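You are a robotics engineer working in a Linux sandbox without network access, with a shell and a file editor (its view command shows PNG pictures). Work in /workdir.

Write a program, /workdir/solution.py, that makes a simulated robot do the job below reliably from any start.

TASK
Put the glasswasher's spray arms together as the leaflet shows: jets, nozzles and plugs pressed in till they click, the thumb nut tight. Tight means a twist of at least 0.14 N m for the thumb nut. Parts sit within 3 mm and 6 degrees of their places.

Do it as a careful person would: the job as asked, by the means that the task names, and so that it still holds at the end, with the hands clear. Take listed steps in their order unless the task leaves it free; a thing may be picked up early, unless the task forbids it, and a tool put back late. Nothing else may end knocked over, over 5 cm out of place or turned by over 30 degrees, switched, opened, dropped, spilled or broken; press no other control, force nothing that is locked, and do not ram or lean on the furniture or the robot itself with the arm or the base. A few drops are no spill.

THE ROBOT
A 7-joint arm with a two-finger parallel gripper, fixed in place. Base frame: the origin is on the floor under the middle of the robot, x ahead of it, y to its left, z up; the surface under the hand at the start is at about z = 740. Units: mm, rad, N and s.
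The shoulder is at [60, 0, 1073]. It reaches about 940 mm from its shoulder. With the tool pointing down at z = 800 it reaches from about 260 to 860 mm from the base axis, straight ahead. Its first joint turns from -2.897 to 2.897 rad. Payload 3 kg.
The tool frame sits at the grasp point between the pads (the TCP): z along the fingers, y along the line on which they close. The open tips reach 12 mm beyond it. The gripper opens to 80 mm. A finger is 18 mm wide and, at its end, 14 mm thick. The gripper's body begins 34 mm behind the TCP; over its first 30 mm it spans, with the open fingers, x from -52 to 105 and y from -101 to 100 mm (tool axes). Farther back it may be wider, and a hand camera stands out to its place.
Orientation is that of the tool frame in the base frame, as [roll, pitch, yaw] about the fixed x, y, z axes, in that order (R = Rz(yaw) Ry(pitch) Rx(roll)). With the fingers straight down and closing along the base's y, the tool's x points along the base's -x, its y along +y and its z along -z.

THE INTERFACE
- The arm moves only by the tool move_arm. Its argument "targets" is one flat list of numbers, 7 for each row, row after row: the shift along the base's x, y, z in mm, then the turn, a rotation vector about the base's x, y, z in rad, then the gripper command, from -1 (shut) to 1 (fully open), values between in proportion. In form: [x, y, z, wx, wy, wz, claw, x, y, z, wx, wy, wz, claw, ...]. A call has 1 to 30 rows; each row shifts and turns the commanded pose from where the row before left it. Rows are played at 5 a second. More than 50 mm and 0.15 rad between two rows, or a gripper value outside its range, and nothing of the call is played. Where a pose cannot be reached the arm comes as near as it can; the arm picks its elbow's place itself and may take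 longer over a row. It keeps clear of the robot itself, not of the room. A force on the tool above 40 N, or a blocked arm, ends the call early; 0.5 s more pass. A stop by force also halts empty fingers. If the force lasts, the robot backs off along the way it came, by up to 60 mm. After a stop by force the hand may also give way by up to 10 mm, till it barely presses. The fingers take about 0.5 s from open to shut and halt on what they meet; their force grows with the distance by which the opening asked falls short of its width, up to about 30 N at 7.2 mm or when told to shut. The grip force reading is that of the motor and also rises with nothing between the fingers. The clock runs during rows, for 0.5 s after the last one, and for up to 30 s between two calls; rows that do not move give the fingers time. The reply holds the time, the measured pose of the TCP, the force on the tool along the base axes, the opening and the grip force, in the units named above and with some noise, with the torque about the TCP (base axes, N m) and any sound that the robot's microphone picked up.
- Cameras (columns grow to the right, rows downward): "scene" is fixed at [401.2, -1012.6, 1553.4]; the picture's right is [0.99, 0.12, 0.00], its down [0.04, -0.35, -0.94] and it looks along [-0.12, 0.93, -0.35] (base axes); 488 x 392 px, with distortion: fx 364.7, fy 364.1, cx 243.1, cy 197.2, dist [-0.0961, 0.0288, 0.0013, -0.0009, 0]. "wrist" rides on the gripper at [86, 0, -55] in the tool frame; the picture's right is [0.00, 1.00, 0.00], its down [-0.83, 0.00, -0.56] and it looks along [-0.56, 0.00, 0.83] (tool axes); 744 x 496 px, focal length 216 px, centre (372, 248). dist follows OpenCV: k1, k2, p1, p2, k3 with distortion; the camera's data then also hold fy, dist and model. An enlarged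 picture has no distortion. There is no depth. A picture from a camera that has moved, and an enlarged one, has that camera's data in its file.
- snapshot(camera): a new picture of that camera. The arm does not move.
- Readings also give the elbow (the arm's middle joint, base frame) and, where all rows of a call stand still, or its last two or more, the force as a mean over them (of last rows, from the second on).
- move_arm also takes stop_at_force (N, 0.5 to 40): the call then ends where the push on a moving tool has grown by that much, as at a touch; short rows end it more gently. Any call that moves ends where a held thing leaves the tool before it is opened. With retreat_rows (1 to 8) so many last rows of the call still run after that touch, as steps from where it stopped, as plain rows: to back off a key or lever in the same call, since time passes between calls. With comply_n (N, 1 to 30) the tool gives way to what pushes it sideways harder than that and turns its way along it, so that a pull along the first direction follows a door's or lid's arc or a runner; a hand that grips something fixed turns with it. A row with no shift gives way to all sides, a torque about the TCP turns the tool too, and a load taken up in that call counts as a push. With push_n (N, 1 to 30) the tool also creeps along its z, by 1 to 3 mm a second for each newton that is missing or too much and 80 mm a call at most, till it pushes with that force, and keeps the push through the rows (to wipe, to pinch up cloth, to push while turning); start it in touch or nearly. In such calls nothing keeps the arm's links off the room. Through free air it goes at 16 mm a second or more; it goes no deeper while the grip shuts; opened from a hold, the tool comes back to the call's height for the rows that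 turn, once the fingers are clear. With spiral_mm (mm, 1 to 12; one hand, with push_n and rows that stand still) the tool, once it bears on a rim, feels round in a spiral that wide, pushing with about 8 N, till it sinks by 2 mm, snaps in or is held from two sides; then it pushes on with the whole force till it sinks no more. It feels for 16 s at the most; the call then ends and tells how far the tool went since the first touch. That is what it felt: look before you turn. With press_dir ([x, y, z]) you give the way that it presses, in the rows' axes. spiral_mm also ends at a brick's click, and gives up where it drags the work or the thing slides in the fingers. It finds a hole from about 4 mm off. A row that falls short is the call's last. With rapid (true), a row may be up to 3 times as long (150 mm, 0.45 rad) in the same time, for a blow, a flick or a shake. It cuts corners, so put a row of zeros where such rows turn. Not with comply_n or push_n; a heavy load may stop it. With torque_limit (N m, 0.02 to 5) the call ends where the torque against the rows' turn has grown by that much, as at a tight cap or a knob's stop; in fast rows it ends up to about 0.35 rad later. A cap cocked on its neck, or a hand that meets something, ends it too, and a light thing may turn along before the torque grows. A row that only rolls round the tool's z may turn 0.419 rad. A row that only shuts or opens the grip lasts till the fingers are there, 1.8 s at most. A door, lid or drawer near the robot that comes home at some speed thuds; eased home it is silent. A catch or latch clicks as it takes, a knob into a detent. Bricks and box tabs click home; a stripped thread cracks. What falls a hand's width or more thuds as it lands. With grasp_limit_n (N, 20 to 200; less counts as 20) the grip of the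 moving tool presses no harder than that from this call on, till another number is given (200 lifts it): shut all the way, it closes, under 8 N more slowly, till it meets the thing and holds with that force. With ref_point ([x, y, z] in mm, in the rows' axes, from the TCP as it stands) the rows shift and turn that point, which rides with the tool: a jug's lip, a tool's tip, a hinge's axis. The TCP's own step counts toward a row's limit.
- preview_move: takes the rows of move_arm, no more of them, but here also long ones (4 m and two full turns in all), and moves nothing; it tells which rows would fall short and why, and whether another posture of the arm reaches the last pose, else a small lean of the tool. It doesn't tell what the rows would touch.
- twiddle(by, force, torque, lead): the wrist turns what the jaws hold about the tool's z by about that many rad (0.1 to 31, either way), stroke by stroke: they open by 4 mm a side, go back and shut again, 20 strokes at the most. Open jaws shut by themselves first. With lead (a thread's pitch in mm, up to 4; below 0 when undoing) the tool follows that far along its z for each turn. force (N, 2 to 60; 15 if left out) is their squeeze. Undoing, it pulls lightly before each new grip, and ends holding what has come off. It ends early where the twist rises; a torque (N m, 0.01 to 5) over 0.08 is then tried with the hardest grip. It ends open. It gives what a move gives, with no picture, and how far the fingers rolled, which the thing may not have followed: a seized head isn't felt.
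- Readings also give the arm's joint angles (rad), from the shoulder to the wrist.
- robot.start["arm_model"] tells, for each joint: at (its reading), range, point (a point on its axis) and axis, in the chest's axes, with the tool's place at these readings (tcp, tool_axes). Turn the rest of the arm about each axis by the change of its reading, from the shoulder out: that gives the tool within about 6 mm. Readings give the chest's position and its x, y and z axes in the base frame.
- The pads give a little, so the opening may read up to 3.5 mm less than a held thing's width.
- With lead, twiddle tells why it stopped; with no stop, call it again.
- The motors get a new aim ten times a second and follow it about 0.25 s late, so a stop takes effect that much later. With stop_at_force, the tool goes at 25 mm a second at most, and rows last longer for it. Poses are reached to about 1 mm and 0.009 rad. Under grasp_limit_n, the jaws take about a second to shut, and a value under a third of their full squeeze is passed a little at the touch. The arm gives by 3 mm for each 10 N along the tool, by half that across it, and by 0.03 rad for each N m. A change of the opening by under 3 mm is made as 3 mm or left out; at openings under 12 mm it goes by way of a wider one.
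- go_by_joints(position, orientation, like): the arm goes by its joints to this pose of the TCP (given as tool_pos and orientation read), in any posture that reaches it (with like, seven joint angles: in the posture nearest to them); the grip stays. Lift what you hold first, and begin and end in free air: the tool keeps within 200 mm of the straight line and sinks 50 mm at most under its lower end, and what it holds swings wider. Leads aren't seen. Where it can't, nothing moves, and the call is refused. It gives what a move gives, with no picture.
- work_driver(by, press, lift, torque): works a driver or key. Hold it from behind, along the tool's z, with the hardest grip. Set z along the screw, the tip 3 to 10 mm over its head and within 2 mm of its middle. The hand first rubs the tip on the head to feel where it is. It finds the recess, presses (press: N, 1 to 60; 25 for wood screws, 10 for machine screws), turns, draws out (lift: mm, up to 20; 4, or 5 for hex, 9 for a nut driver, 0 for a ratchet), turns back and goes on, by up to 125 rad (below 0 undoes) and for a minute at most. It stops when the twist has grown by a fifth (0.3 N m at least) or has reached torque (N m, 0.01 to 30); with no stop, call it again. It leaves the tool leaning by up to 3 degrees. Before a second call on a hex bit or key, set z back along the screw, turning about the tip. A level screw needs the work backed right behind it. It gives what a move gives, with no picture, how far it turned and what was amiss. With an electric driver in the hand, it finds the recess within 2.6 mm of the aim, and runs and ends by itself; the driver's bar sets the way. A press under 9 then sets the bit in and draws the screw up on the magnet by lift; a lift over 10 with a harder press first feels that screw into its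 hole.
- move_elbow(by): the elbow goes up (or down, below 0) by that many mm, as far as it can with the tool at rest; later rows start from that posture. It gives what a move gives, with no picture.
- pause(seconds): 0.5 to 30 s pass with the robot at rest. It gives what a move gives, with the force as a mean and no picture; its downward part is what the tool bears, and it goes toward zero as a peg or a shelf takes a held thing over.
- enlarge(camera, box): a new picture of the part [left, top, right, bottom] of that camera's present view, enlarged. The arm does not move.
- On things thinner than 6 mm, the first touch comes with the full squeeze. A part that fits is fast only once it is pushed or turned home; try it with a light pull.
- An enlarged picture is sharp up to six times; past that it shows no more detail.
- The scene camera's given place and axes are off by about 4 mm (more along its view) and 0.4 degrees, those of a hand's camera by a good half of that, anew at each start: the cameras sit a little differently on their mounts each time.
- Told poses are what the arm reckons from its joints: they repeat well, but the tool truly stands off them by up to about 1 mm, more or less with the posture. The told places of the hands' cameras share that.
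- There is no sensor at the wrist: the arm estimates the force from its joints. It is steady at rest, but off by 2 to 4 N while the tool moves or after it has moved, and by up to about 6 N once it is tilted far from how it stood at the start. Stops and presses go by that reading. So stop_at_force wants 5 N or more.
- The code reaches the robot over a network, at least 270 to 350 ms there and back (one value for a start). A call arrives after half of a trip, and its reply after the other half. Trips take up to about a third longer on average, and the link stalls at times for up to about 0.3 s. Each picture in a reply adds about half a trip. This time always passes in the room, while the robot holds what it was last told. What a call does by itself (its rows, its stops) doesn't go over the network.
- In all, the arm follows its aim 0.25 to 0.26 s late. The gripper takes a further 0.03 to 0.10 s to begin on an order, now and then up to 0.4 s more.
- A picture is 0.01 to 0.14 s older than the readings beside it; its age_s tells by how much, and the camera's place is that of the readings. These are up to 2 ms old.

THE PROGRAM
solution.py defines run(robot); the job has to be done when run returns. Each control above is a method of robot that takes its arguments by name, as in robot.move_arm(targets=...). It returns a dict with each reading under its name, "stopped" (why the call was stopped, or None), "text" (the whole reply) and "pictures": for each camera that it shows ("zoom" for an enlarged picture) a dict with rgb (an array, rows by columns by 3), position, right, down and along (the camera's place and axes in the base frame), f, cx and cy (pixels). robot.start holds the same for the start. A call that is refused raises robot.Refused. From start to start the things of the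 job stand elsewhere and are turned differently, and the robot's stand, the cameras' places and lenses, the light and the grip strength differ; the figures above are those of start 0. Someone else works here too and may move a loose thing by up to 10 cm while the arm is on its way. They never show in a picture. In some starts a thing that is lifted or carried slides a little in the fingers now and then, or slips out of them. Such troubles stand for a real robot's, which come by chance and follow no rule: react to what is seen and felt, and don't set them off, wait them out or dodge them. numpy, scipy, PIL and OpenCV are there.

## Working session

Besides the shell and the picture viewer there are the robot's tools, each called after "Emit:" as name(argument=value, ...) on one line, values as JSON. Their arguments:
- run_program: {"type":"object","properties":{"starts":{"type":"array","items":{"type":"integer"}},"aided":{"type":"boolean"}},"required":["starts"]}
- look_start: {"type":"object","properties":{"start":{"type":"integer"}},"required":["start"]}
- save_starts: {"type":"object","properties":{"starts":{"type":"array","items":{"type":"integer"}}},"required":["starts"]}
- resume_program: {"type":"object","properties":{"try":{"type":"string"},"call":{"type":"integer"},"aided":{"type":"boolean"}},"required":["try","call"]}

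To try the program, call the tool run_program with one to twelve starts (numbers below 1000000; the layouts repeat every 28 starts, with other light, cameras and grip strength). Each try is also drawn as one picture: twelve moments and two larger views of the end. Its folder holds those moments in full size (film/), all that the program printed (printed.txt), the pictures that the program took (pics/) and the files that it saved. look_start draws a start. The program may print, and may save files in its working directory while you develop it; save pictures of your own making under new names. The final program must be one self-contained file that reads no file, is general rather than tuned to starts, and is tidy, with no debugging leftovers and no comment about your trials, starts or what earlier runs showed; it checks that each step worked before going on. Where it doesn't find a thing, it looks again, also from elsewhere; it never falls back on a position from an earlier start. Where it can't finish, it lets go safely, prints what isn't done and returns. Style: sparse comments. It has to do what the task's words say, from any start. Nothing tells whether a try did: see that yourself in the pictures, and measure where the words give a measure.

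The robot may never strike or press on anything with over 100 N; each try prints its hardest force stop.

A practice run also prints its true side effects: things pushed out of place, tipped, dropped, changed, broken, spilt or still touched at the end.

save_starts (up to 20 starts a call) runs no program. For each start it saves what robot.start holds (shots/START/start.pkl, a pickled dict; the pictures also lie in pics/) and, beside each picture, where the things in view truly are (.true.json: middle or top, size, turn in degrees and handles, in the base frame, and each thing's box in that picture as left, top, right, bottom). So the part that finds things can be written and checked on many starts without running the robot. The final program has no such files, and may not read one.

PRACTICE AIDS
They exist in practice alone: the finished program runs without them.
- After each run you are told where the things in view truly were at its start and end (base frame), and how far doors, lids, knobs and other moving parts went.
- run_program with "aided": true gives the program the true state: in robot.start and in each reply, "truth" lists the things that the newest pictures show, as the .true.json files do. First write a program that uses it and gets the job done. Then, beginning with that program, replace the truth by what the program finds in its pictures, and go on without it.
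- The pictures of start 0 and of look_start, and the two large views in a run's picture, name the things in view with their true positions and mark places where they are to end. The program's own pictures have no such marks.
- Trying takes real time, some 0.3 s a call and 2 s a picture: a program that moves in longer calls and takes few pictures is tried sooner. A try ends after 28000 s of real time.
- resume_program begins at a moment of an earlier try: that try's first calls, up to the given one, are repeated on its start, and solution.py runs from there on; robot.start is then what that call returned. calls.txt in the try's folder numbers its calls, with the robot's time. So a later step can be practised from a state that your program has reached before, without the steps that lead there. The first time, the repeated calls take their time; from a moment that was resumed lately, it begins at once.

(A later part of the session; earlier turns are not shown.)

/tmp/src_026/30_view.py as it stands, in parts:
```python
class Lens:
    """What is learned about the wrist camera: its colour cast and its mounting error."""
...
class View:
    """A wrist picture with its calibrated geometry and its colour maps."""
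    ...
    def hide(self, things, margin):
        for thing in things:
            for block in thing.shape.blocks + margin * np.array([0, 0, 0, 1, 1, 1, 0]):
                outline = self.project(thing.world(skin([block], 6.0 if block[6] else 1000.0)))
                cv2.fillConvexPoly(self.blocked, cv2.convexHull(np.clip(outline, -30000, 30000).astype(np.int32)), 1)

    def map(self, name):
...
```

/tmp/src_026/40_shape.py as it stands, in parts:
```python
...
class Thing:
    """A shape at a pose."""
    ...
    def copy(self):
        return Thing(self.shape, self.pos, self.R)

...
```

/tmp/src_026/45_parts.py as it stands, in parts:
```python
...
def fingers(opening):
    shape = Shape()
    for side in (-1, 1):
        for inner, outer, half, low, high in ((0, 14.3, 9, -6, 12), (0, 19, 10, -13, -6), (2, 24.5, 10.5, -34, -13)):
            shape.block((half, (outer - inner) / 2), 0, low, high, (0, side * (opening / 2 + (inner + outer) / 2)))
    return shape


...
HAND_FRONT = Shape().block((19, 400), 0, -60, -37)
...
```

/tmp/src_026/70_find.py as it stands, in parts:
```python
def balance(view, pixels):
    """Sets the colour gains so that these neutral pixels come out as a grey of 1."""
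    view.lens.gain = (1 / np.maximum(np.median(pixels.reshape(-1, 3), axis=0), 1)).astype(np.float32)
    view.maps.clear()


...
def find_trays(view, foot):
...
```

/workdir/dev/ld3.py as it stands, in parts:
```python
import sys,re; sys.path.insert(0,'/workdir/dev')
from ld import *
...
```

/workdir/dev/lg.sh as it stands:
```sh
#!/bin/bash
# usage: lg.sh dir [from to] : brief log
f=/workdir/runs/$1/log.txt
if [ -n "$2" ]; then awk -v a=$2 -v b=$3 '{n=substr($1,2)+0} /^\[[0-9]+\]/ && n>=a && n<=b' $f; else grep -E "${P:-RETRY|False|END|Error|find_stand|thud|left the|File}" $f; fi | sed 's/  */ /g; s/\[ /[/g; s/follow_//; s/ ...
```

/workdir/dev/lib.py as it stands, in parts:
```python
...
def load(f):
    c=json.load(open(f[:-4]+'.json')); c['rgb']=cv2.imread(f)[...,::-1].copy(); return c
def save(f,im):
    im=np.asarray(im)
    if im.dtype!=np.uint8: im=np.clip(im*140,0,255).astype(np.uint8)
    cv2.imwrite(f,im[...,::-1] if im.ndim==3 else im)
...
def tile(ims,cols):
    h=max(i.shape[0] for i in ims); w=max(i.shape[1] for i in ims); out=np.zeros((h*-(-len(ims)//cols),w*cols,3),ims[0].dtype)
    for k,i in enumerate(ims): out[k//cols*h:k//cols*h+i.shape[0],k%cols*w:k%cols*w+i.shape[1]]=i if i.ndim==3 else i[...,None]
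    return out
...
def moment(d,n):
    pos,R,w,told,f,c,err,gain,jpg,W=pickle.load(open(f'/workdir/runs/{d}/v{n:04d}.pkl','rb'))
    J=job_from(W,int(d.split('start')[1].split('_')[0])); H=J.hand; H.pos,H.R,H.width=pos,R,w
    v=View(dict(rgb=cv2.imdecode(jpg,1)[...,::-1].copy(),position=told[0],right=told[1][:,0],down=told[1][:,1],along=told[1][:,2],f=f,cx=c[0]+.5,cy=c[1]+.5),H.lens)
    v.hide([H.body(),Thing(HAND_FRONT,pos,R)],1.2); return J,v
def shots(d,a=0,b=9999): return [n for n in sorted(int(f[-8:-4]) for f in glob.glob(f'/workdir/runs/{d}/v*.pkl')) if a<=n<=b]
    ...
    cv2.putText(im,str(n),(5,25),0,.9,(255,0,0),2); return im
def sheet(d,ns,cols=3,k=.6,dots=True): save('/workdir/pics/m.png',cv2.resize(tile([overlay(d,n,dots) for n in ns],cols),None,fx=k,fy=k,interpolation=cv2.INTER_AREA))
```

```bash
cd /workdir; for s in 54 55 61 63 65; do echo "== $s"; W=190 dev/lg.sh 026_start$s | awk '{k=$0; sub(/^\[[0-9]+\] /,"",k); k=substr(k,1,45); if (k!=p) print; p=k}' | head -24; done
```

```text
== 54
[317] loose: False d[0. 0. 0.] a0.0 s0.98 
[326] RETRY in take: the part is not where it was | [372.6 693.6 916.5] w30.0 None
[410] RETRY in next_plan: there is no way to take the plug | [450.3 759. 876.8] w40.0 None
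END clock 1199.8 cpu 486
== 55
[152] seated: False jet [355. 523. 807.8] t0 s0.40 d[0.05 -0.08 1.11] 
[362] read: [250.9 632.9 943.5] F[-0.7 1.4 1.1] w0.0 the held thing left the tool; the commanded pose is now the measured o [heard: thud] 
[362] RETRY in bring: stopped on the way | [250.9 632.9 943.5] w0.0 the held thing left the tool; the commanded pose is now the measured one
[374] loose: False d[0. 0. 0.] a0.0 s0.50 
[383] RETRY in take: the part is not where it was | [255.4 711.8 1087.1] w45.6 None
[391] RETRY in next_plan: there is no way to take the rinse arm | [243.2 699.7 1041.1] w45.6 None
END clock 934.8 cpu 86
== 61
[689] RETRY in next_plan: there is no way to take the thumb nut | [449.7 516.7 890.3] w41.3 None
[778] loose: False d[0. 0. 0.] a0.0 s0.59 
[787] RETRY in take: the part is not where it was | [326.6 627.8 886.1] w41.3 None
[790] loose: False d[0. 0. 0.] a0.0 s0.50 
[799] RETRY in take: the part is not where it was | [326.6 627.6 886.2] w41.3 None
[803] loose: False d[0. 0. 0.] a0.0 s0.52 
[812] RETRY in take: the part is not where it was | [326.4 627.5 886.1] w41.3 None
[815] loose: False d[0. 0. 0.] a0.0 s0.51 
[824] RETRY in take: the part is not where it was | [326.4 627.3 885.8] w41.3 None
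[828] loose: False d[0. 0. 0.] a0.0 s0.50 
[837] RETRY in take: the part is not where it was | [326. 627.6 886. ] w41.3 None
[840] loose: False d[0. 0. 0.] a0.0 s0.50 
[849] RETRY in take: the part is not where it was | [326.4 627.5 886.2] w41.3 None
[853] loose: False d[0. 0. 0.] a0.0 s0.52 
[862] RETRY in take: the part is not where it was | [326.6 627.5 886.1] w41.3 None
END clock 1646.5 cpu 138
== 63
[27] RETRY in take: the fingers met something | [368.3 633.7 769.4] w46.0 stopped in row 5: the arm was blocked (hand on something outside); the commanded pose is now the measured one
[39] read: [363.4 629.8 826.1] F[3.6 -1.7 2.8] w0.0 the held thing left the tool; the commanded pose is now the measured o 
[39] RETRY in bring: stopped on the way | [363.4 629.8 826.1] w0.0 the held thing left the tool; the commanded pose is now the measured one
[82] read: [-117.5 587.7 949.9] F[2.3 -0.7 0.1] w0.0 stopped in row 5: the held thing left the tool; the commanded pose is [heard: thud] 
[83] RETRY in load: the part slipped out | [103.1 587. 969.3] w0.0 None
[487] read: [-123.8 528.7 896.5] F[0.1 -0.4 0.4] w0.0 stopped in row 3: the held thing left the tool; the commanded pose is [heard: thud] 
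[489] RETRY in set_down: the part slipped out | [-124. 527.7 783.5] w0.0 None
[602] RETRY in next_plan: there is no way to take the nozzle | [487.8 495.4 829. ] w0.0 None
END clock 1835.3 cpu 1335
== 65
[235] read: [269.9 442.9 905.6] F[-1.6 -1. -1.1] w0.0 the held thing left the tool; the commanded pose is now the measured o [heard: thud] 
[235] RETRY in bring: stopped on the way | [269.9 442.9 905.6] w0.0 the held thing left the tool; the commanded pose is now the measured one
[248] loose: False d[0. 0. 0.] a0.0 s0.96 
[257] RETRY in take: the part is not where it was | [312.3 564.9 908.6] w26.9 None
END clock 1251.8 cpu 139
```

```bash
cd /workdir && python3 - <<'E'
import sys; sys.path.insert(0,'/workdir/dev')
from lib import *
d='026_start58'; ims=[]
for n in shots(d):
    pos,R,w,told,f,c,err,gain,jpg,W=pickle.load(open(f'/workdir/runs/{d}/v{n:04d}.pkl','rb'))
    v=View(dict(rgb=cv2.imdecode(jpg,1)[...,::-1].copy(),position=told[0],right=told[1][:,0],down=told[1][:,1],along=told[1][:,2],f=f,cx=c[0]+.5,cy=c[1]+.5),Lens())
    v.hide([Thing(fingers(w),pos,R),Thing(HAND_FRONT,pos,R)],1.2); balance(v,v.raw[465:])
    print(n,pos,v.lens.gain*100,[(t.pos,t.support) for t in find_trays(v,np.array([60.,0,0]))]); ims+=[v.raw,np.repeat((v.map('green')*255).astype(np.uint8)[...,None],3,2)]
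save('pics/m.png',cv2.resize(tile(ims,4),None,fx=.42,fy=.42,interpolation=cv2.INTER_AREA))
E
cat runs/026_start58/log.txt | cut -c1-200
```

```text
2 [ 304.7  341.8 1240. ] [1.05 1.03 1.06] [(array([254. , 593. , 739.3]), np.float32(0.7055194))]
4 [ 447.   163.1 1239.6] [1.19 1.16 1.22] [(array([247. , 593. , 739.3]), np.float32(0.7657836))]
6 [ 474.7  -63.1 1239.8] [1.01 0.99 1.03] []
8 [ 380.8 -271.3 1240. ] [1.16 1.14 1.2 ] []
10 [ 191.7 -398.6 1239.8] [0.93 0.92 0.97] []
start
END clock 17.4 cpu 3
```

View /workdir/pics/m.png

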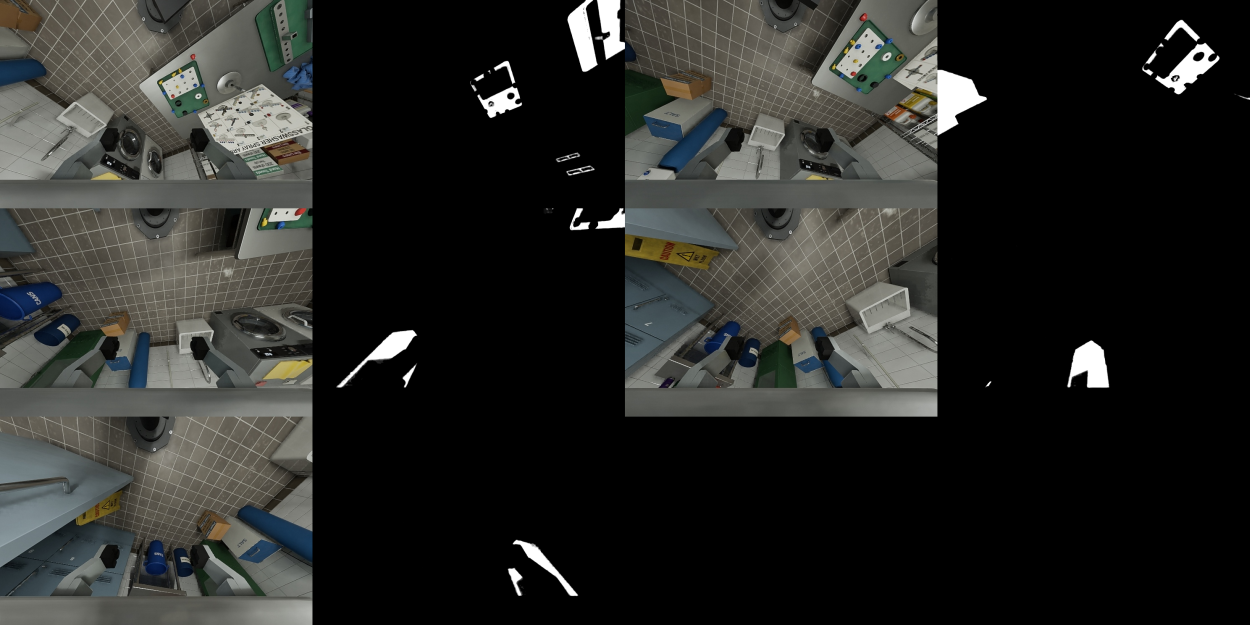

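```bash
cd /workdir && wc -l src/*.py && ls runs | tail -30 && cat src/10_head.py src/20_kin.py src/60_hand.py
```

```text
    73 src/10_head.py
    79 src/20_kin.py
   104 src/30_view.py
   151 src/40_shape.py
    90 src/45_parts.py
    96 src/50_fit.py
   108 src/55_shade.py
   162 src/60_hand.py
   223 src/70_find.py
   161 src/75_plan.py
   207 src/80_bench.py
   159 src/85_choose.py
   359 src/90_job.py
  1972 total
022_start36
023_start30
024_start40
024_start41
024_start42
024_start43
024_start44
024_start45
024_start46
024_start47
024_start48
024_start49
024_start50
024_start51
025_start40
025_start42
025_start52
025_start53
026_start54
026_start55
026_start56
026_start57
026_start58
026_start59
026_start60
026_start61
026_start62
026_start63
026_start64
026_start65
"""Assembles the glasswasher's spray arms with the wrist camera and the gripper."""
import itertools
from types import SimpleNamespace

import cv2
import numpy as np
from scipy import ndimage
from scipy.spatial.transform import Rotation

UP = np.array([0.0, 0.0, 1.0])
CAMERA_AT = np.array([86.0, 0.0, -55.0])
CAMERA_AXES = np.array([[0.0, -0.829, -0.559], [1.0, 0.0, 0.0], [0.0, -0.559, 0.829]])


def unit(v):
    v = np.asarray(v, float)
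    return v / (np.linalg.norm(v, axis=-1, keepdims=True) + 1e-12)


def norm(v):
    return np.linalg.norm(v, axis=-1)


def rot(v):
    return Rotation.from_rotvec(v).as_matrix()


def rotvec(m):
    return Rotation.from_matrix(m).as_rotvec()


def rot_z(a):
    return rot(np.multiply.outer(a, UP))


def heading(a):
    return np.stack([np.cos(a), np.sin(a), 0 * np.asarray(a, float)], -1)


def bearing(v):
    v = np.asarray(v)
    return np.arctan2(v[..., 1], v[..., 0])


def wrap(a, period=2 * np.pi):
    return (a + period / 2) % period - period / 2


def at_height(p, z):
    return np.array([p[0], p[1], z], float)


def frame_about(axis):
    side = unit(np.cross(axis, UP if abs(axis[2]) < 0.9 else [1.0, 0.0, 0.0]))
    return np.column_stack([side, np.cross(axis, side), axis])


def turn_onto(a, b):
    """The least rotation that takes the direction a to b."""
    return rot(unit(np.cross(a, b)) * np.arccos(np.clip(a @ b, -1, 1)))


def roll_pitch_yaw(R):
    yaw = bearing(R[:, 0])
    rest = rot_z(-yaw) @ R
    return np.array([np.arctan2(-rest[1, 2], rest[1, 1]), np.arctan2(-rest[2, 0], rest[0, 0]), yaw])


def tool_frame(yaw, tilt=0.0):
    """Fingers down with the camera facing yaw; a positive tilt raises the camera."""
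    return rot_z(yaw) @ rot(np.multiply.outer(tilt, [0.0, 1.0, 0.0])) @ np.diag([-1.0, 1.0, -1.0])


MAST, HEAD = np.array([-174.0, 186.0]), np.array([-115.0, 175.0, 1550.0])


class Kinematics:
    """Forward and inverse kinematics of the arm, for many postures at once."""

    def __init__(self, start):
        model = start["arm_model"]
        axes, origin = np.array(start["chest axes"]).T, np.array(start["chest position"])
        self.points = np.array(model["point"]) @ axes.T + origin
        self.axes = unit(np.array(model["axis"]) @ axes.T)
        self.tcp = axes @ model["tcp"] + origin
        self.tool = Rotation.from_matrix(axes @ np.array(model["tool_axes"]).T).as_matrix()
        self.zero = np.array(model["at"])
        self.low, self.high = np.array(model["range"]).T
        self.cross = np.cross(np.eye(3), self.axes[:, None, :])
        self.shoulder = self.points[0]

    def forward(self, q):
        d = (np.atleast_2d(q) - self.zero)[..., None, None]
        turns = np.eye(3) + np.sin(d) * self.cross + (1 - np.cos(d)) * (self.cross @ self.cross)
        R, t = np.broadcast_to(np.eye(3), (len(d), 3, 3)), np.zeros((len(d), 3))
        points, axes = [], []
        for i in range(7):
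            points.append(R @ self.points[i] + t)
            axes.append(R @ self.axes[i])
            R = R @ turns[:, i]
            t = points[-1] - R @ self.points[i]
        return R @ self.tcp + t, R @ self.tool, np.stack(points, 1), np.stack(axes, 1)

    def linearise(self, q, p, R):
        here, frame, points, axes = self.forward(q)
        jac = np.concatenate([np.cross(axes, here[:, None] - points) / 400, axes], 2)
        return np.hstack([(p - here) / 400, rotvec(R @ frame.transpose(0, 2, 1))]), jac

    def solve(self, p, R, seed, steps=25, swivel=None):
        """Postures that reach the poses, and whether they do; with swivel the elbow is steered too."""
        q = np.array(np.broadcast_to(seed, (len(p), 7)))
        for k in range(steps):
            error, jac = self.linearise(q, p, R)
            flat = jac.transpose(0, 2, 1)
            inverse = jac @ np.linalg.inv(flat @ jac + (2e-3 if k < steps - 4 else 2e-4) * np.eye(6))
            move = inverse @ error[..., None]
            if swivel is not None and k < steps - 4:
                pull = np.maximum(self.low + 0.5 - q, 0) - np.maximum(q - self.high + 0.5, 0)
                pull[:, 2] -= 0.5 * (q[:, 2] - swivel)
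                move += 0.5 * (np.eye(7) - inverse @ flat) @ pull[..., None]
            move = move[..., 0]
            move /= np.maximum(1, np.abs(move).max(1, keepdims=True) / 0.5)
            q = np.clip(q + move, self.low + 0.03, self.high - 0.03)
        return q, norm(self.linearise(q, p, R)[0]) < 0.004

    def postures(self, p, R):
        """Elbow-up postures for the poses."""
        azimuth = bearing(p - self.shoulder)
        side = R[:, :, 1]
        spin = wrap(bearing(side) - np.pi / 2 - azimuth - 0.78) + 0.78
        seed = np.tile([0.0, 0.3, 0.0, 1.8, 0.0, 1.0, 0.0], (len(p), 1))
        seed[:, 0], seed[:, 6] = azimuth, np.clip(-spin, self.low[6] + 0.2, self.high[6] - 0.2)
        q, reached = self.solve(p, R, seed, swivel=0.0)
        for swivel in (0.35, 0.7, 1.05):
            tight = reached & (self.own_room(q) < 15)
            if tight.any():
                q[tight], reached[tight] = self.solve(p[tight], R[tight], q[tight], swivel=swivel)
        return q, reached & (self.own_room(q) > 0)

    def own_room(self, q):
        """Spare distance from the forearm to the robot's mast and head."""
        joints = self.forward(q)[2]
        limb = np.linspace(joints[:, 3], joints[:, 5], 8, axis=1)
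        return np.minimum(norm(limb[..., :2] - MAST) - 110, norm(limb - HEAD) - 210).min(1)

    def ease(self, q):
        """Room to the nearest joint limit, and distance from a singular posture."""
        jac = self.linearise(q, np.zeros(3), np.eye(3))[1]
        room = np.minimum(q - self.low, self.high - q).min(1)
        return room, np.linalg.svd(jac, compute_uv=False)[:, -1]


class GiveUp(Exception):
    """A step that cannot be finished."""


class Retry(Exception):
    """An attempt that failed and may be made afresh."""


def slack(things, probes, p, R, cap):
    """Free room round points that ride with the tool, at each pose."""
    return distance_to(things, p[:, None] + probes @ R.transpose(0, 2, 1), cap).min(1)


def arm_slack(things, arm, q):
    p, R, joints, _ = arm.forward(q)
    wrist, elbow = joints[:, 5], joints[:, 3]
    balls = [p - depth * R[:, :, 2] for depth in (135, 180, 225)] + [wrist + k * (elbow - wrist) for k in (0, 0.25, 0.5)]
    return (distance_to(things, np.stack(balls, 1), 120.0) - [52, 54, 62, 75, 72, 72]).min(1)


class Hand:
    """The robot's moves and pictures, in poses of the base frame."""

    def __init__(self, robot):
        self.robot, self.arm, self.lens = robot, Kinematics(robot.start), Lens()
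        self.claw, self.load, self.clicks, self.lost_at = 1.0, None, 0, None
        self.read(robot.start)

    def read(self, reply):
        self.pos = np.array(reply["tool_pos"], float)
        self.R = Rotation.from_euler("xyz", reply["orientation"]).as_matrix()
        self.q, self.force = np.array(reply["joint angles"], float), np.array(reply["force"], float)
        self.width, self.stopped, self.text = reply["width"], reply["stopped"], reply["text"]
        self.clicks += "heard:" in self.text and "snap" in self.text.split("heard:")[1]
        if self.load and self.holds():
            self.lost_at = self.pos

    def play(self, shifts, turns=None, **options):
        turns = np.zeros((len(shifts), 3)) if turns is None else turns
        rows = np.column_stack([shifts, turns, np.full(len(shifts), self.claw)])
        self.read(self.robot.move_arm(targets=rows.ravel().tolist(), **options))

    def line(self, goal, R=None, step=45.0, **options):
        shift, turn = goal - self.pos, np.zeros(3) if R is None else rotvec(R @ self.R.T)
        count = int(np.clip(np.ceil(max(norm(shift) / step, norm(turn) / 0.14)), 1, 30))
        self.play(np.tile(shift / count, (count, 1)), np.tile(turn / count, (count, 1)), **options)

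    def feel_to(self, goal, R=None, step=5.0, force=9.0, near=1.5, tries=2):
        """A slow move that ends at a touch which is felt on every try; tells whether it got there."""
        for _ in range(tries):
            self.line(goal, R, step, stop_at_force=force)
            if norm(goal - self.pos) < near:
                return True
        return False

    def rise(self, height):
        self.line(self.pos + height * UP, step=20.0)

    def aim_claw(self, opening):
        self.claw = float(np.clip(opening / 40 - 1, -1, 1))

    def grip(self, opening):
        self.aim_claw(opening)
        self.play(np.zeros((1, 3)))

    def holds(self):
        return self.claw == -1 and self.width > 8

    def check_load(self):
        if not self.holds():
            raise Retry("the part slipped out")

    def carried(self):
        return self.load.moved(self.pos, self.R)

    def body(self):
        return Thing(fingers(self.width), self.pos, self.R)

    def room(self, things, q):
        """The least free room of arm, hand and load at each posture."""
        p, R = self.arm.forward(q)[:2]
        tips = skin(fingers(max(self.width, 40 * self.claw + 40)).blocks, 9.0)
        rooms = [slack(things, probes, p, R, 30.0) for probes in (tips, HAND_SKIN)]
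        if self.load:
            rooms.append(slack(things, self.load.world(skin(self.load.shape.blocks, 9.0)), p, R, 30.0))
        return np.min([*rooms, arm_slack(things, self.arm, q), self.arm.own_room(q) + 30], 0)

    def swing(self, q):
        """Goes by the joints to a posture, in legs short enough to keep near the straight line."""
        start = self.q
        for legs in range(1, 6):
            marks = np.linspace(start, q[0], 8 * legs + 1)
            path = self.arm.forward(marks)[0]
            chords = np.linspace(path[:-1:8], path[8::8], 8, endpoint=False, axis=1).reshape(-1, 3)
            floor = np.repeat(np.minimum(path[:-1:8, 2], path[8::8, 2]), 8)
            if norm(chords - path[:-1]).max() < 150 and (floor - path[:-1, 2]).max() < 35:
                break
        for mark in marks[8::8]:
            p, R = (x[0] for x in self.arm.forward(mark)[:2])
            try:
                self.read(self.robot.go_by_joints(position=p.tolist(), orientation=roll_pitch_yaw(R).tolist(),
                                                  like=mark.tolist()))
            except self.robot.Refused:
                self.trace(mark)
            if self.stopped or norm(p - self.pos) > 8:
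                raise Retry("stopped on the way")

    def trace(self, q):
        """Goes to a posture by rows that follow the path of the joints."""
        count = int(np.abs(q - self.q).max() / 0.025) + 2
        p, R = self.arm.forward(np.linspace(self.q, q, count + 1))[:2]
        shifts, turns = np.diff(p, axis=0), rotvec(R[1:] @ R[:-1].transpose(0, 2, 1))
        for first in range(0, count, 30):
            self.play(shifts[first:first + 30], turns[first:first + 30])
            if self.stopped:
                return

    def travel(self, things, p, R, like=None):
        """Goes to a pose in free air, over whatever lies between."""
        goal, reached = self.arm.postures(p[None], R[None]) if like is None else self.arm.solve(p[None], R[None], like)
        if not reached[0]:
            raise Retry("pose out of reach")
        ends, frames, seeds = np.array([self.pos, p]), np.array([self.R, R]), np.array([self.q, goal[0]])
        for height in (0, *np.arange(ends[:, 2].min() + 20, 1260, 25)):
            tops = np.column_stack([ends[:, :2], np.maximum(ends[:, 2], height)])
            q, reached = self.arm.solve(tops, frames, seeds, 10)
            marks = int(np.abs(q[1] - q[0]).max() / 0.06 + norm(p - self.pos) / 20) + 3
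            if reached.all() and self.room(things, np.linspace(*q, marks)).min() > 16:
                break
        else:
            raise Retry("no free way")
        if tops[0, 2] > self.pos[2]:
            self.rise(tops[0, 2] - self.pos[2])
        self.swing(q[1:])
        if tops[1, 2] > p[2] + 60:
            self.line(p + 50 * UP, R, 12.0)
        if tops[1, 2] > p[2] and not self.feel_to(p, R, force=12.0, near=5.0):
            raise Retry("stopped on the way down")

    def look(self, points=None, at_load=False):
        """A picture of the whole view, or enlarged round the points; what the hand hides is masked."""
        if points is None:
            picture = self.robot.snapshot(camera="wrist")["pictures"]["wrist"]
        else:
            local = ((points - self.pos) @ self.R - CAMERA_AT) @ CAMERA_AXES
            uv = np.clip([372, 248] + 216 * local[:, :2] / np.maximum(local[:, 2:], 10), 0, [744, 430])
            half = np.clip(np.max(np.ptp(uv, axis=0) / [3, 2]) + 3, 41.5, 248) * np.array([1.5, 1])
            middle = np.clip((uv.min(0) + uv.max(0)) / 2, half, [744, 496] - half)
            picture = self.robot.enlarge(camera="wrist", box=np.r_[middle - half, middle + half].tolist())["pictures"]["zoom"]
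        view = View(picture, self.lens)
        view.hide([self.body(), Thing(HAND_FRONT, self.pos, self.R)], 1.2)
        if self.load and not at_load:
            view.hide([self.carried()], 2.0)
        return view


def sight_pose(target, yaw, slant, distance):
    """The tool pose from which the camera sees the target, slant rad off the vertical toward yaw."""
    R = tool_frame(yaw, 0.3 - slant)
    return target - distance * (heading(yaw) * np.sin(slant) - UP * np.cos(slant)) - R @ CAMERA_AT, R
```

```bash
cd /workdir && cat src/80_bench.py
```

```text
TOUR = ((0.0, 0.5, 430), (-1.4, 0.5, 420), (-1.4, -0.4, 200), (1.6, -0.4, 200), (1.6, 0.5, 420), (3.0, 0.3, 430))
SCAN = ((0.0, 0.65), (-1.4, 0.6), (1.5, 0.6), (0.1, -0.35), (2.9, 0.45), (-0.7, 0.75), (0.7, 0.75), (0.0, 0.95))


def box(middle, half, yaw=0.0, height=40.0):
    return Thing(Shape().block(half, 0, 0, height), at_height(middle, TABLE_Z), rot_z(yaw))


class Bench:
    """What is known about the things on the table, and the looking that keeps it up to date."""

    def __init__(self, hand):
        self.hand, self.foot = hand, at_height(hand.arm.shoulder, 0)
        self.fixtures, self.trays, self.rack = [TABLE], [], None
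        self.loose, self.wanted, self.missed_at = [], dict(KIT), None
        self.stand, self.mounted = None, []

    def placed(self, part):
        return part.moved(self.stand.pos, self.stand.R)

    def things(self, *but):
        every = self.fixtures + self.loose + [self.placed(part) for part in self.mounted]
        return [thing for thing in every if thing not in but]

    def add_mounted(self, part):
        self.mounted.append(part)
        # The two arms have play between them, so only the upper one is followed.
        below = (WASH_ARM, JET, PLUG) if any(part.shape is RINSE_ARM for part in self.mounted) else ()
        self.stand.shape = merged([part for part in self.mounted if part.shape not in below])

    def all_of(self, shape):
        return [thing for thing in self.loose if thing.shape is shape]

    def missing(self, shape):
        return self.wanted[shape] - len(self.all_of(shape))

    def go_to_see(self, middle, yaw, slant, distance, obstacles=()):
        """Takes the camera to about that viewpoint, or to one near it that the arm can reach."""
        for lean, scale in ((0, 1), (0, 0.88), (-0.15, 1), (-0.15, 0.8), (0.15, 0.85)):
            pose = sight_pose(middle, bearing(middle - self.foot) + yaw, slant + lean, distance * scale)
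            try:
                self.hand.travel([*self.things(), *obstacles], *pose)
                return True
            except Retry:
                continue
        return False

    def find_both_trays(self):
        """Wide pictures from high up till two trays are seen side by side."""
        hand, trays, views = self.hand, [], []
        first = bearing(hand.pos - self.foot)
        ways = [way for way in first + 0.55 * np.arange(-6, 7) if abs(way) < 2.8]
        while ways:
            lead = bearing(trays[0].pos - self.foot) if trays else first
            way = ways.pop(int(np.argmin(np.abs(np.array(ways) - lead - 0.1))))
            try:
                hand.travel([TABLE], self.foot + 420 * heading(way) + 1240 * UP, tool_frame(way, 0.05))
            except Retry:
                continue
            views.append(hand.look())
            balance(views[-1], views[-1].raw[465:])
            trays = sorted(trays + find_trays(views[-1], self.foot), key=lambda tray: -tray.support)
            for one, other in itertools.combinations(trays, 2):
                if 300 < norm(one.pos - other.pos) < 800 and abs(wrap(one.yaw - other.yaw)) < 0.5:
                    return views[-1], sorted([one, other], key=lambda tray: wrap(bearing(tray.pos - self.foot) - way))
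        raise GiveUp("the two trays were not found")

    def survey(self):
        hand = self.hand
        wide, (parts_tray, arms_tray) = self.find_both_trays()
        between, yaw, back = (parts_tray.pos + arms_tray.pos) / 2, parts_tray.yaw, parts_tray.R[:, 1]
        wides, centres, hub, leaflet = [wide], [], None, None
        for middle, turn in (((between + arms_tray.pos) / 2, 0.0), (between, -0.7), (between, 0.7)):
            if not (hub and leaflet) and self.go_to_see(middle, turn, 0.3, 540):
                wides.append(hand.look())
                centres.append(hand.look(box(between + 110 * back, 260, yaw).corners()))
                hub = find_level(HUB, centres + wides, Grid(between, 300, 2.5, yaw), [TABLE_Z])
                leaflet = find_leaflet(centres + wides, between + 220 * back + 100 * parts_tray.R[:, 0], yaw)
        if not hub:
            raise GiveUp("the hub was not found")
        arm_views = [hand.look(box(arms_tray.pos, (150, 190), arms_tray.yaw).corners()), *wides]
        self.stand = hub
        self.add_mounted(Thing(HUB, np.zeros(3)))
        self.fixtures += [leaflet] * bool(leaflet) + find_heaps(wides, Grid(between + 200 * back, (700, 450), 6, yaw))
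        rack = find_level(RACK, wides, Grid(parts_tray.pos, (170, 220), 3, yaw), [RACK_Z], yaw + np.radians(range(-10, 11, 2)))
        far, near, holes = [], [], rack.pos if rack else parts_tray.world(RACK_IN_TRAY)
        for turn, slant, distance in TOUR:
            if distance > 300 and self.go_to_see(parts_tray.pos, turn, slant, distance):
                far.append(hand.look(box(parts_tray.pos, (205, 250), yaw).corners()))
            elif distance < 300 and self.go_to_see(holes, turn, slant, distance):
                near.append(hand.look(box(holes, (130, 100), yaw).corners()))
        yaws = yaw + np.radians(np.r_[-10:11:2, 170:191:2])
        racks = (find_level(RACK, [view], Grid(parts_tray.pos, (170, 220), 2, yaw), [RACK_Z], yaws) for view in far)
        self.rack = next(filter(None, racks), None)
        if not self.rack:
            raise GiveUp("the rack was not found")
        calibrate(hand.lens, far + near, self.rack)
        for view in centres + arm_views:
            view.mount(hand.lens.error)
        square = rot_z(yaw + wrap(self.rack.yaw - yaw, np.pi))
        self.trays = [fit(Thing(TRAY, self.rack.pos - square @ RACK_IN_TRAY, square), far + near, (3, 2, 1), level(1, spin=0.01)),
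                      fit(arms_tray, arm_views, (12, 8, 5, 3, 2), level(15, spin=0.1))]
        self.fixtures += [self.rack, *self.trays]
        self.stand = find_level(self.stand.shape, centres, Grid(hub.pos, 110, 2), [TABLE_Z]) or hub
        self.gather(arm_views, box(arms_tray.pos, (200, 240), arms_tray.yaw), ARMS)
        self.gather(far + near, box(parts_tray.pos, (290, 320), yaw), [shape for shape in KIT if shape not in ARMS])
        for shape in KIT:
            self.search(shape)

    def gather(self, views, area, shapes, top=44.0):
        """Finds afresh the loose things of these shapes in an area."""
        half = area.shape.blocks[0, 3:5]
        self.loose = [thing for thing in self.loose
                      if thing.shape not in shapes or (np.abs(area.local(thing.pos)[:2]) > half - 15).any()]
        for shape in shapes:
            if self.missing(shape) <= 0 or not views:
                continue
            others = self.things()
            if shape.profile:
                found = find_push_fits(shape, views, Grid(area.pos, half, 2, area.yaw), others, self.missing(shape), top)
            elif shape in ARMS:
                found = [find_level(shape, views, Grid(area.pos, half + 120, 2.5, area.yaw), [TRAY_Z - 2],
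                                    np.radians(np.arange(0, 180, 1.5)), others)]
            else:
                found = [find_level(shape, views, Grid(area.pos, half + 25, 1.5, area.yaw), [TABLE_Z, TRAY_Z, RACK_Z],
                                    others=others, count=5)]
            self.loose += [thing for thing in found if thing and thing.support > 0.45]

    def scan(self, middle, half, shapes=None):
        """Looks at an area from several sides and finds afresh what lies in it."""
        area, views = box(middle, half), []
        for turn, slant in SCAN:
            if len(views) < 4 and self.go_to_see(area.pos + 12 * UP, turn, slant, 120 + 1.15 * half):
                views.append(self.hand.look(area.corners()))
        if len(views) > 1:
            self.follow_rack(views, area.pos, half + 30)
            top = 125.0 if shapes or middle[2] > RACK_Z + 25 else 44.0
            self.gather(views, area, shapes or [shape for shape in KIT if shape not in ARMS], top)

    def rescan(self, thing, half):
        self.scan(thing.pos, *((260, [thing.shape]) if thing.shape in ARMS else (half,)))

    def search(self, shape):
        """Looks over the table till no thing of this shape is missing."""
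        places = [(self.missed_at, 170)] * (self.missed_at is not None)
        places += [(tray.pos + along * tray.R[:, 1], 200) for tray in self.trays[::-1 if shape in ARMS else 1] for along in (-90, 90)]
        places.insert(-2, (self.stand.pos, 230))
        for middle, half in places:
            if self.missing(shape) > 0:
                known, self.loose = self.loose, self.loose[:]
                self.scan(middle, half, [shape])
                self.loose += [thing for thing in known if thing not in self.loose and self.missing(shape) > 0
                               and all(norm(thing.pos - other.pos) > 15 for other in self.loose)]

    def follow_rack(self, views, point, reach):
        if self.rack.distance(point) < reach:
            others = [thing for thing in self.loose if self.rack.distance(thing.pos) < 60]
            trial = fit(self.rack.copy(), views, (4, 2.5, 1.5, 1), level(3, spin=0.02), others)
            if trial.support > 0.55:
                tray = self.trays[0]
                tray.pos, tray.R = trial.world(self.rack.local(tray.pos)), trial.R @ self.rack.R.T @ tray.R
                self.rack.pos, self.rack.R = trial.pos, trial.R

    def follow_loose(self, part, views):
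        """Brings a loose thing's pose up to date from close pictures; False where it isn't as believed."""
        shape, others = part.shape, nearby(self.things(part), part.pos, 170 if part.shape in ARMS else 60)
        if shape.profile:
            lean = 1e-5 if abs(part.axis[2]) > 0.99999 else 0.06
            trial = Window(shape, head_middle(part), views, others, 0.7).fit(part.copy(), 6, level(2, 0.4, lean, lean))
            good = trial.support > 0.75
        else:
            trial = fit(part.copy(), views, (5, 3, 2, 1.5, 1, 1), level(5, 0.7, 0.04 if shape in ARMS else 1e-5), others)
            good = trial.support > 0.5
        if good:
            part.pos, part.R, part.support = trial.pos, trial.R, trial.support
        return good

    def follow_stand(self, views, others=()):
        """Brings the pose of the hub, and of what is on it, up to date from close pictures."""
        turning = any(part.shape is WASH_ARM for part in self.mounted)
        stand, best = self.stand, None
        for turn in (0, 0.07, -0.07, 0.15, -0.15) if turning else (0,):
            trial = Thing(stand.shape, stand.pos, rot_z(stand.yaw + turn))
            fit(trial, views, (5, 3, 2, 1.5, 1, 0.8), level(4, 1.0, 0.1 if turning else 1e-5, 0.003), others)
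            best = trial if best is None or trial.support > best.support else best
            if best.support > 0.6:
                break
        if best.support > 0.42:
            self.stand = best
        return best.support > 0.42

    def find_stand(self):
        """Finds the hub afresh after it has been moved or turned."""
        turning = any(part.shape is WASH_ARM for part in self.mounted)
        yaws = self.stand.yaw + (np.radians(np.arange(-90, 90, 2)) if turning else np.zeros(1))
        views, area = [], box(self.stand.pos, 210, height=130)
        for turn in (0.0, -1.3, 1.3):
            aside = 140 * heading(bearing(area.pos - self.foot) + turn + np.pi / 2) * bool(self.hand.load)
            if self.go_to_see(area.pos + aside + 70 * UP, turn, 0.4, 380):
                views.append(self.hand.look(area.corners()))
                found = find_level(self.stand.shape, views, Grid(area.pos, 290, 2.5), [TABLE_Z], yaws, count=5)
                if found and found.support > 0.45:
                    self.stand = found
                    return
        raise Retry("the hub was not found")
```

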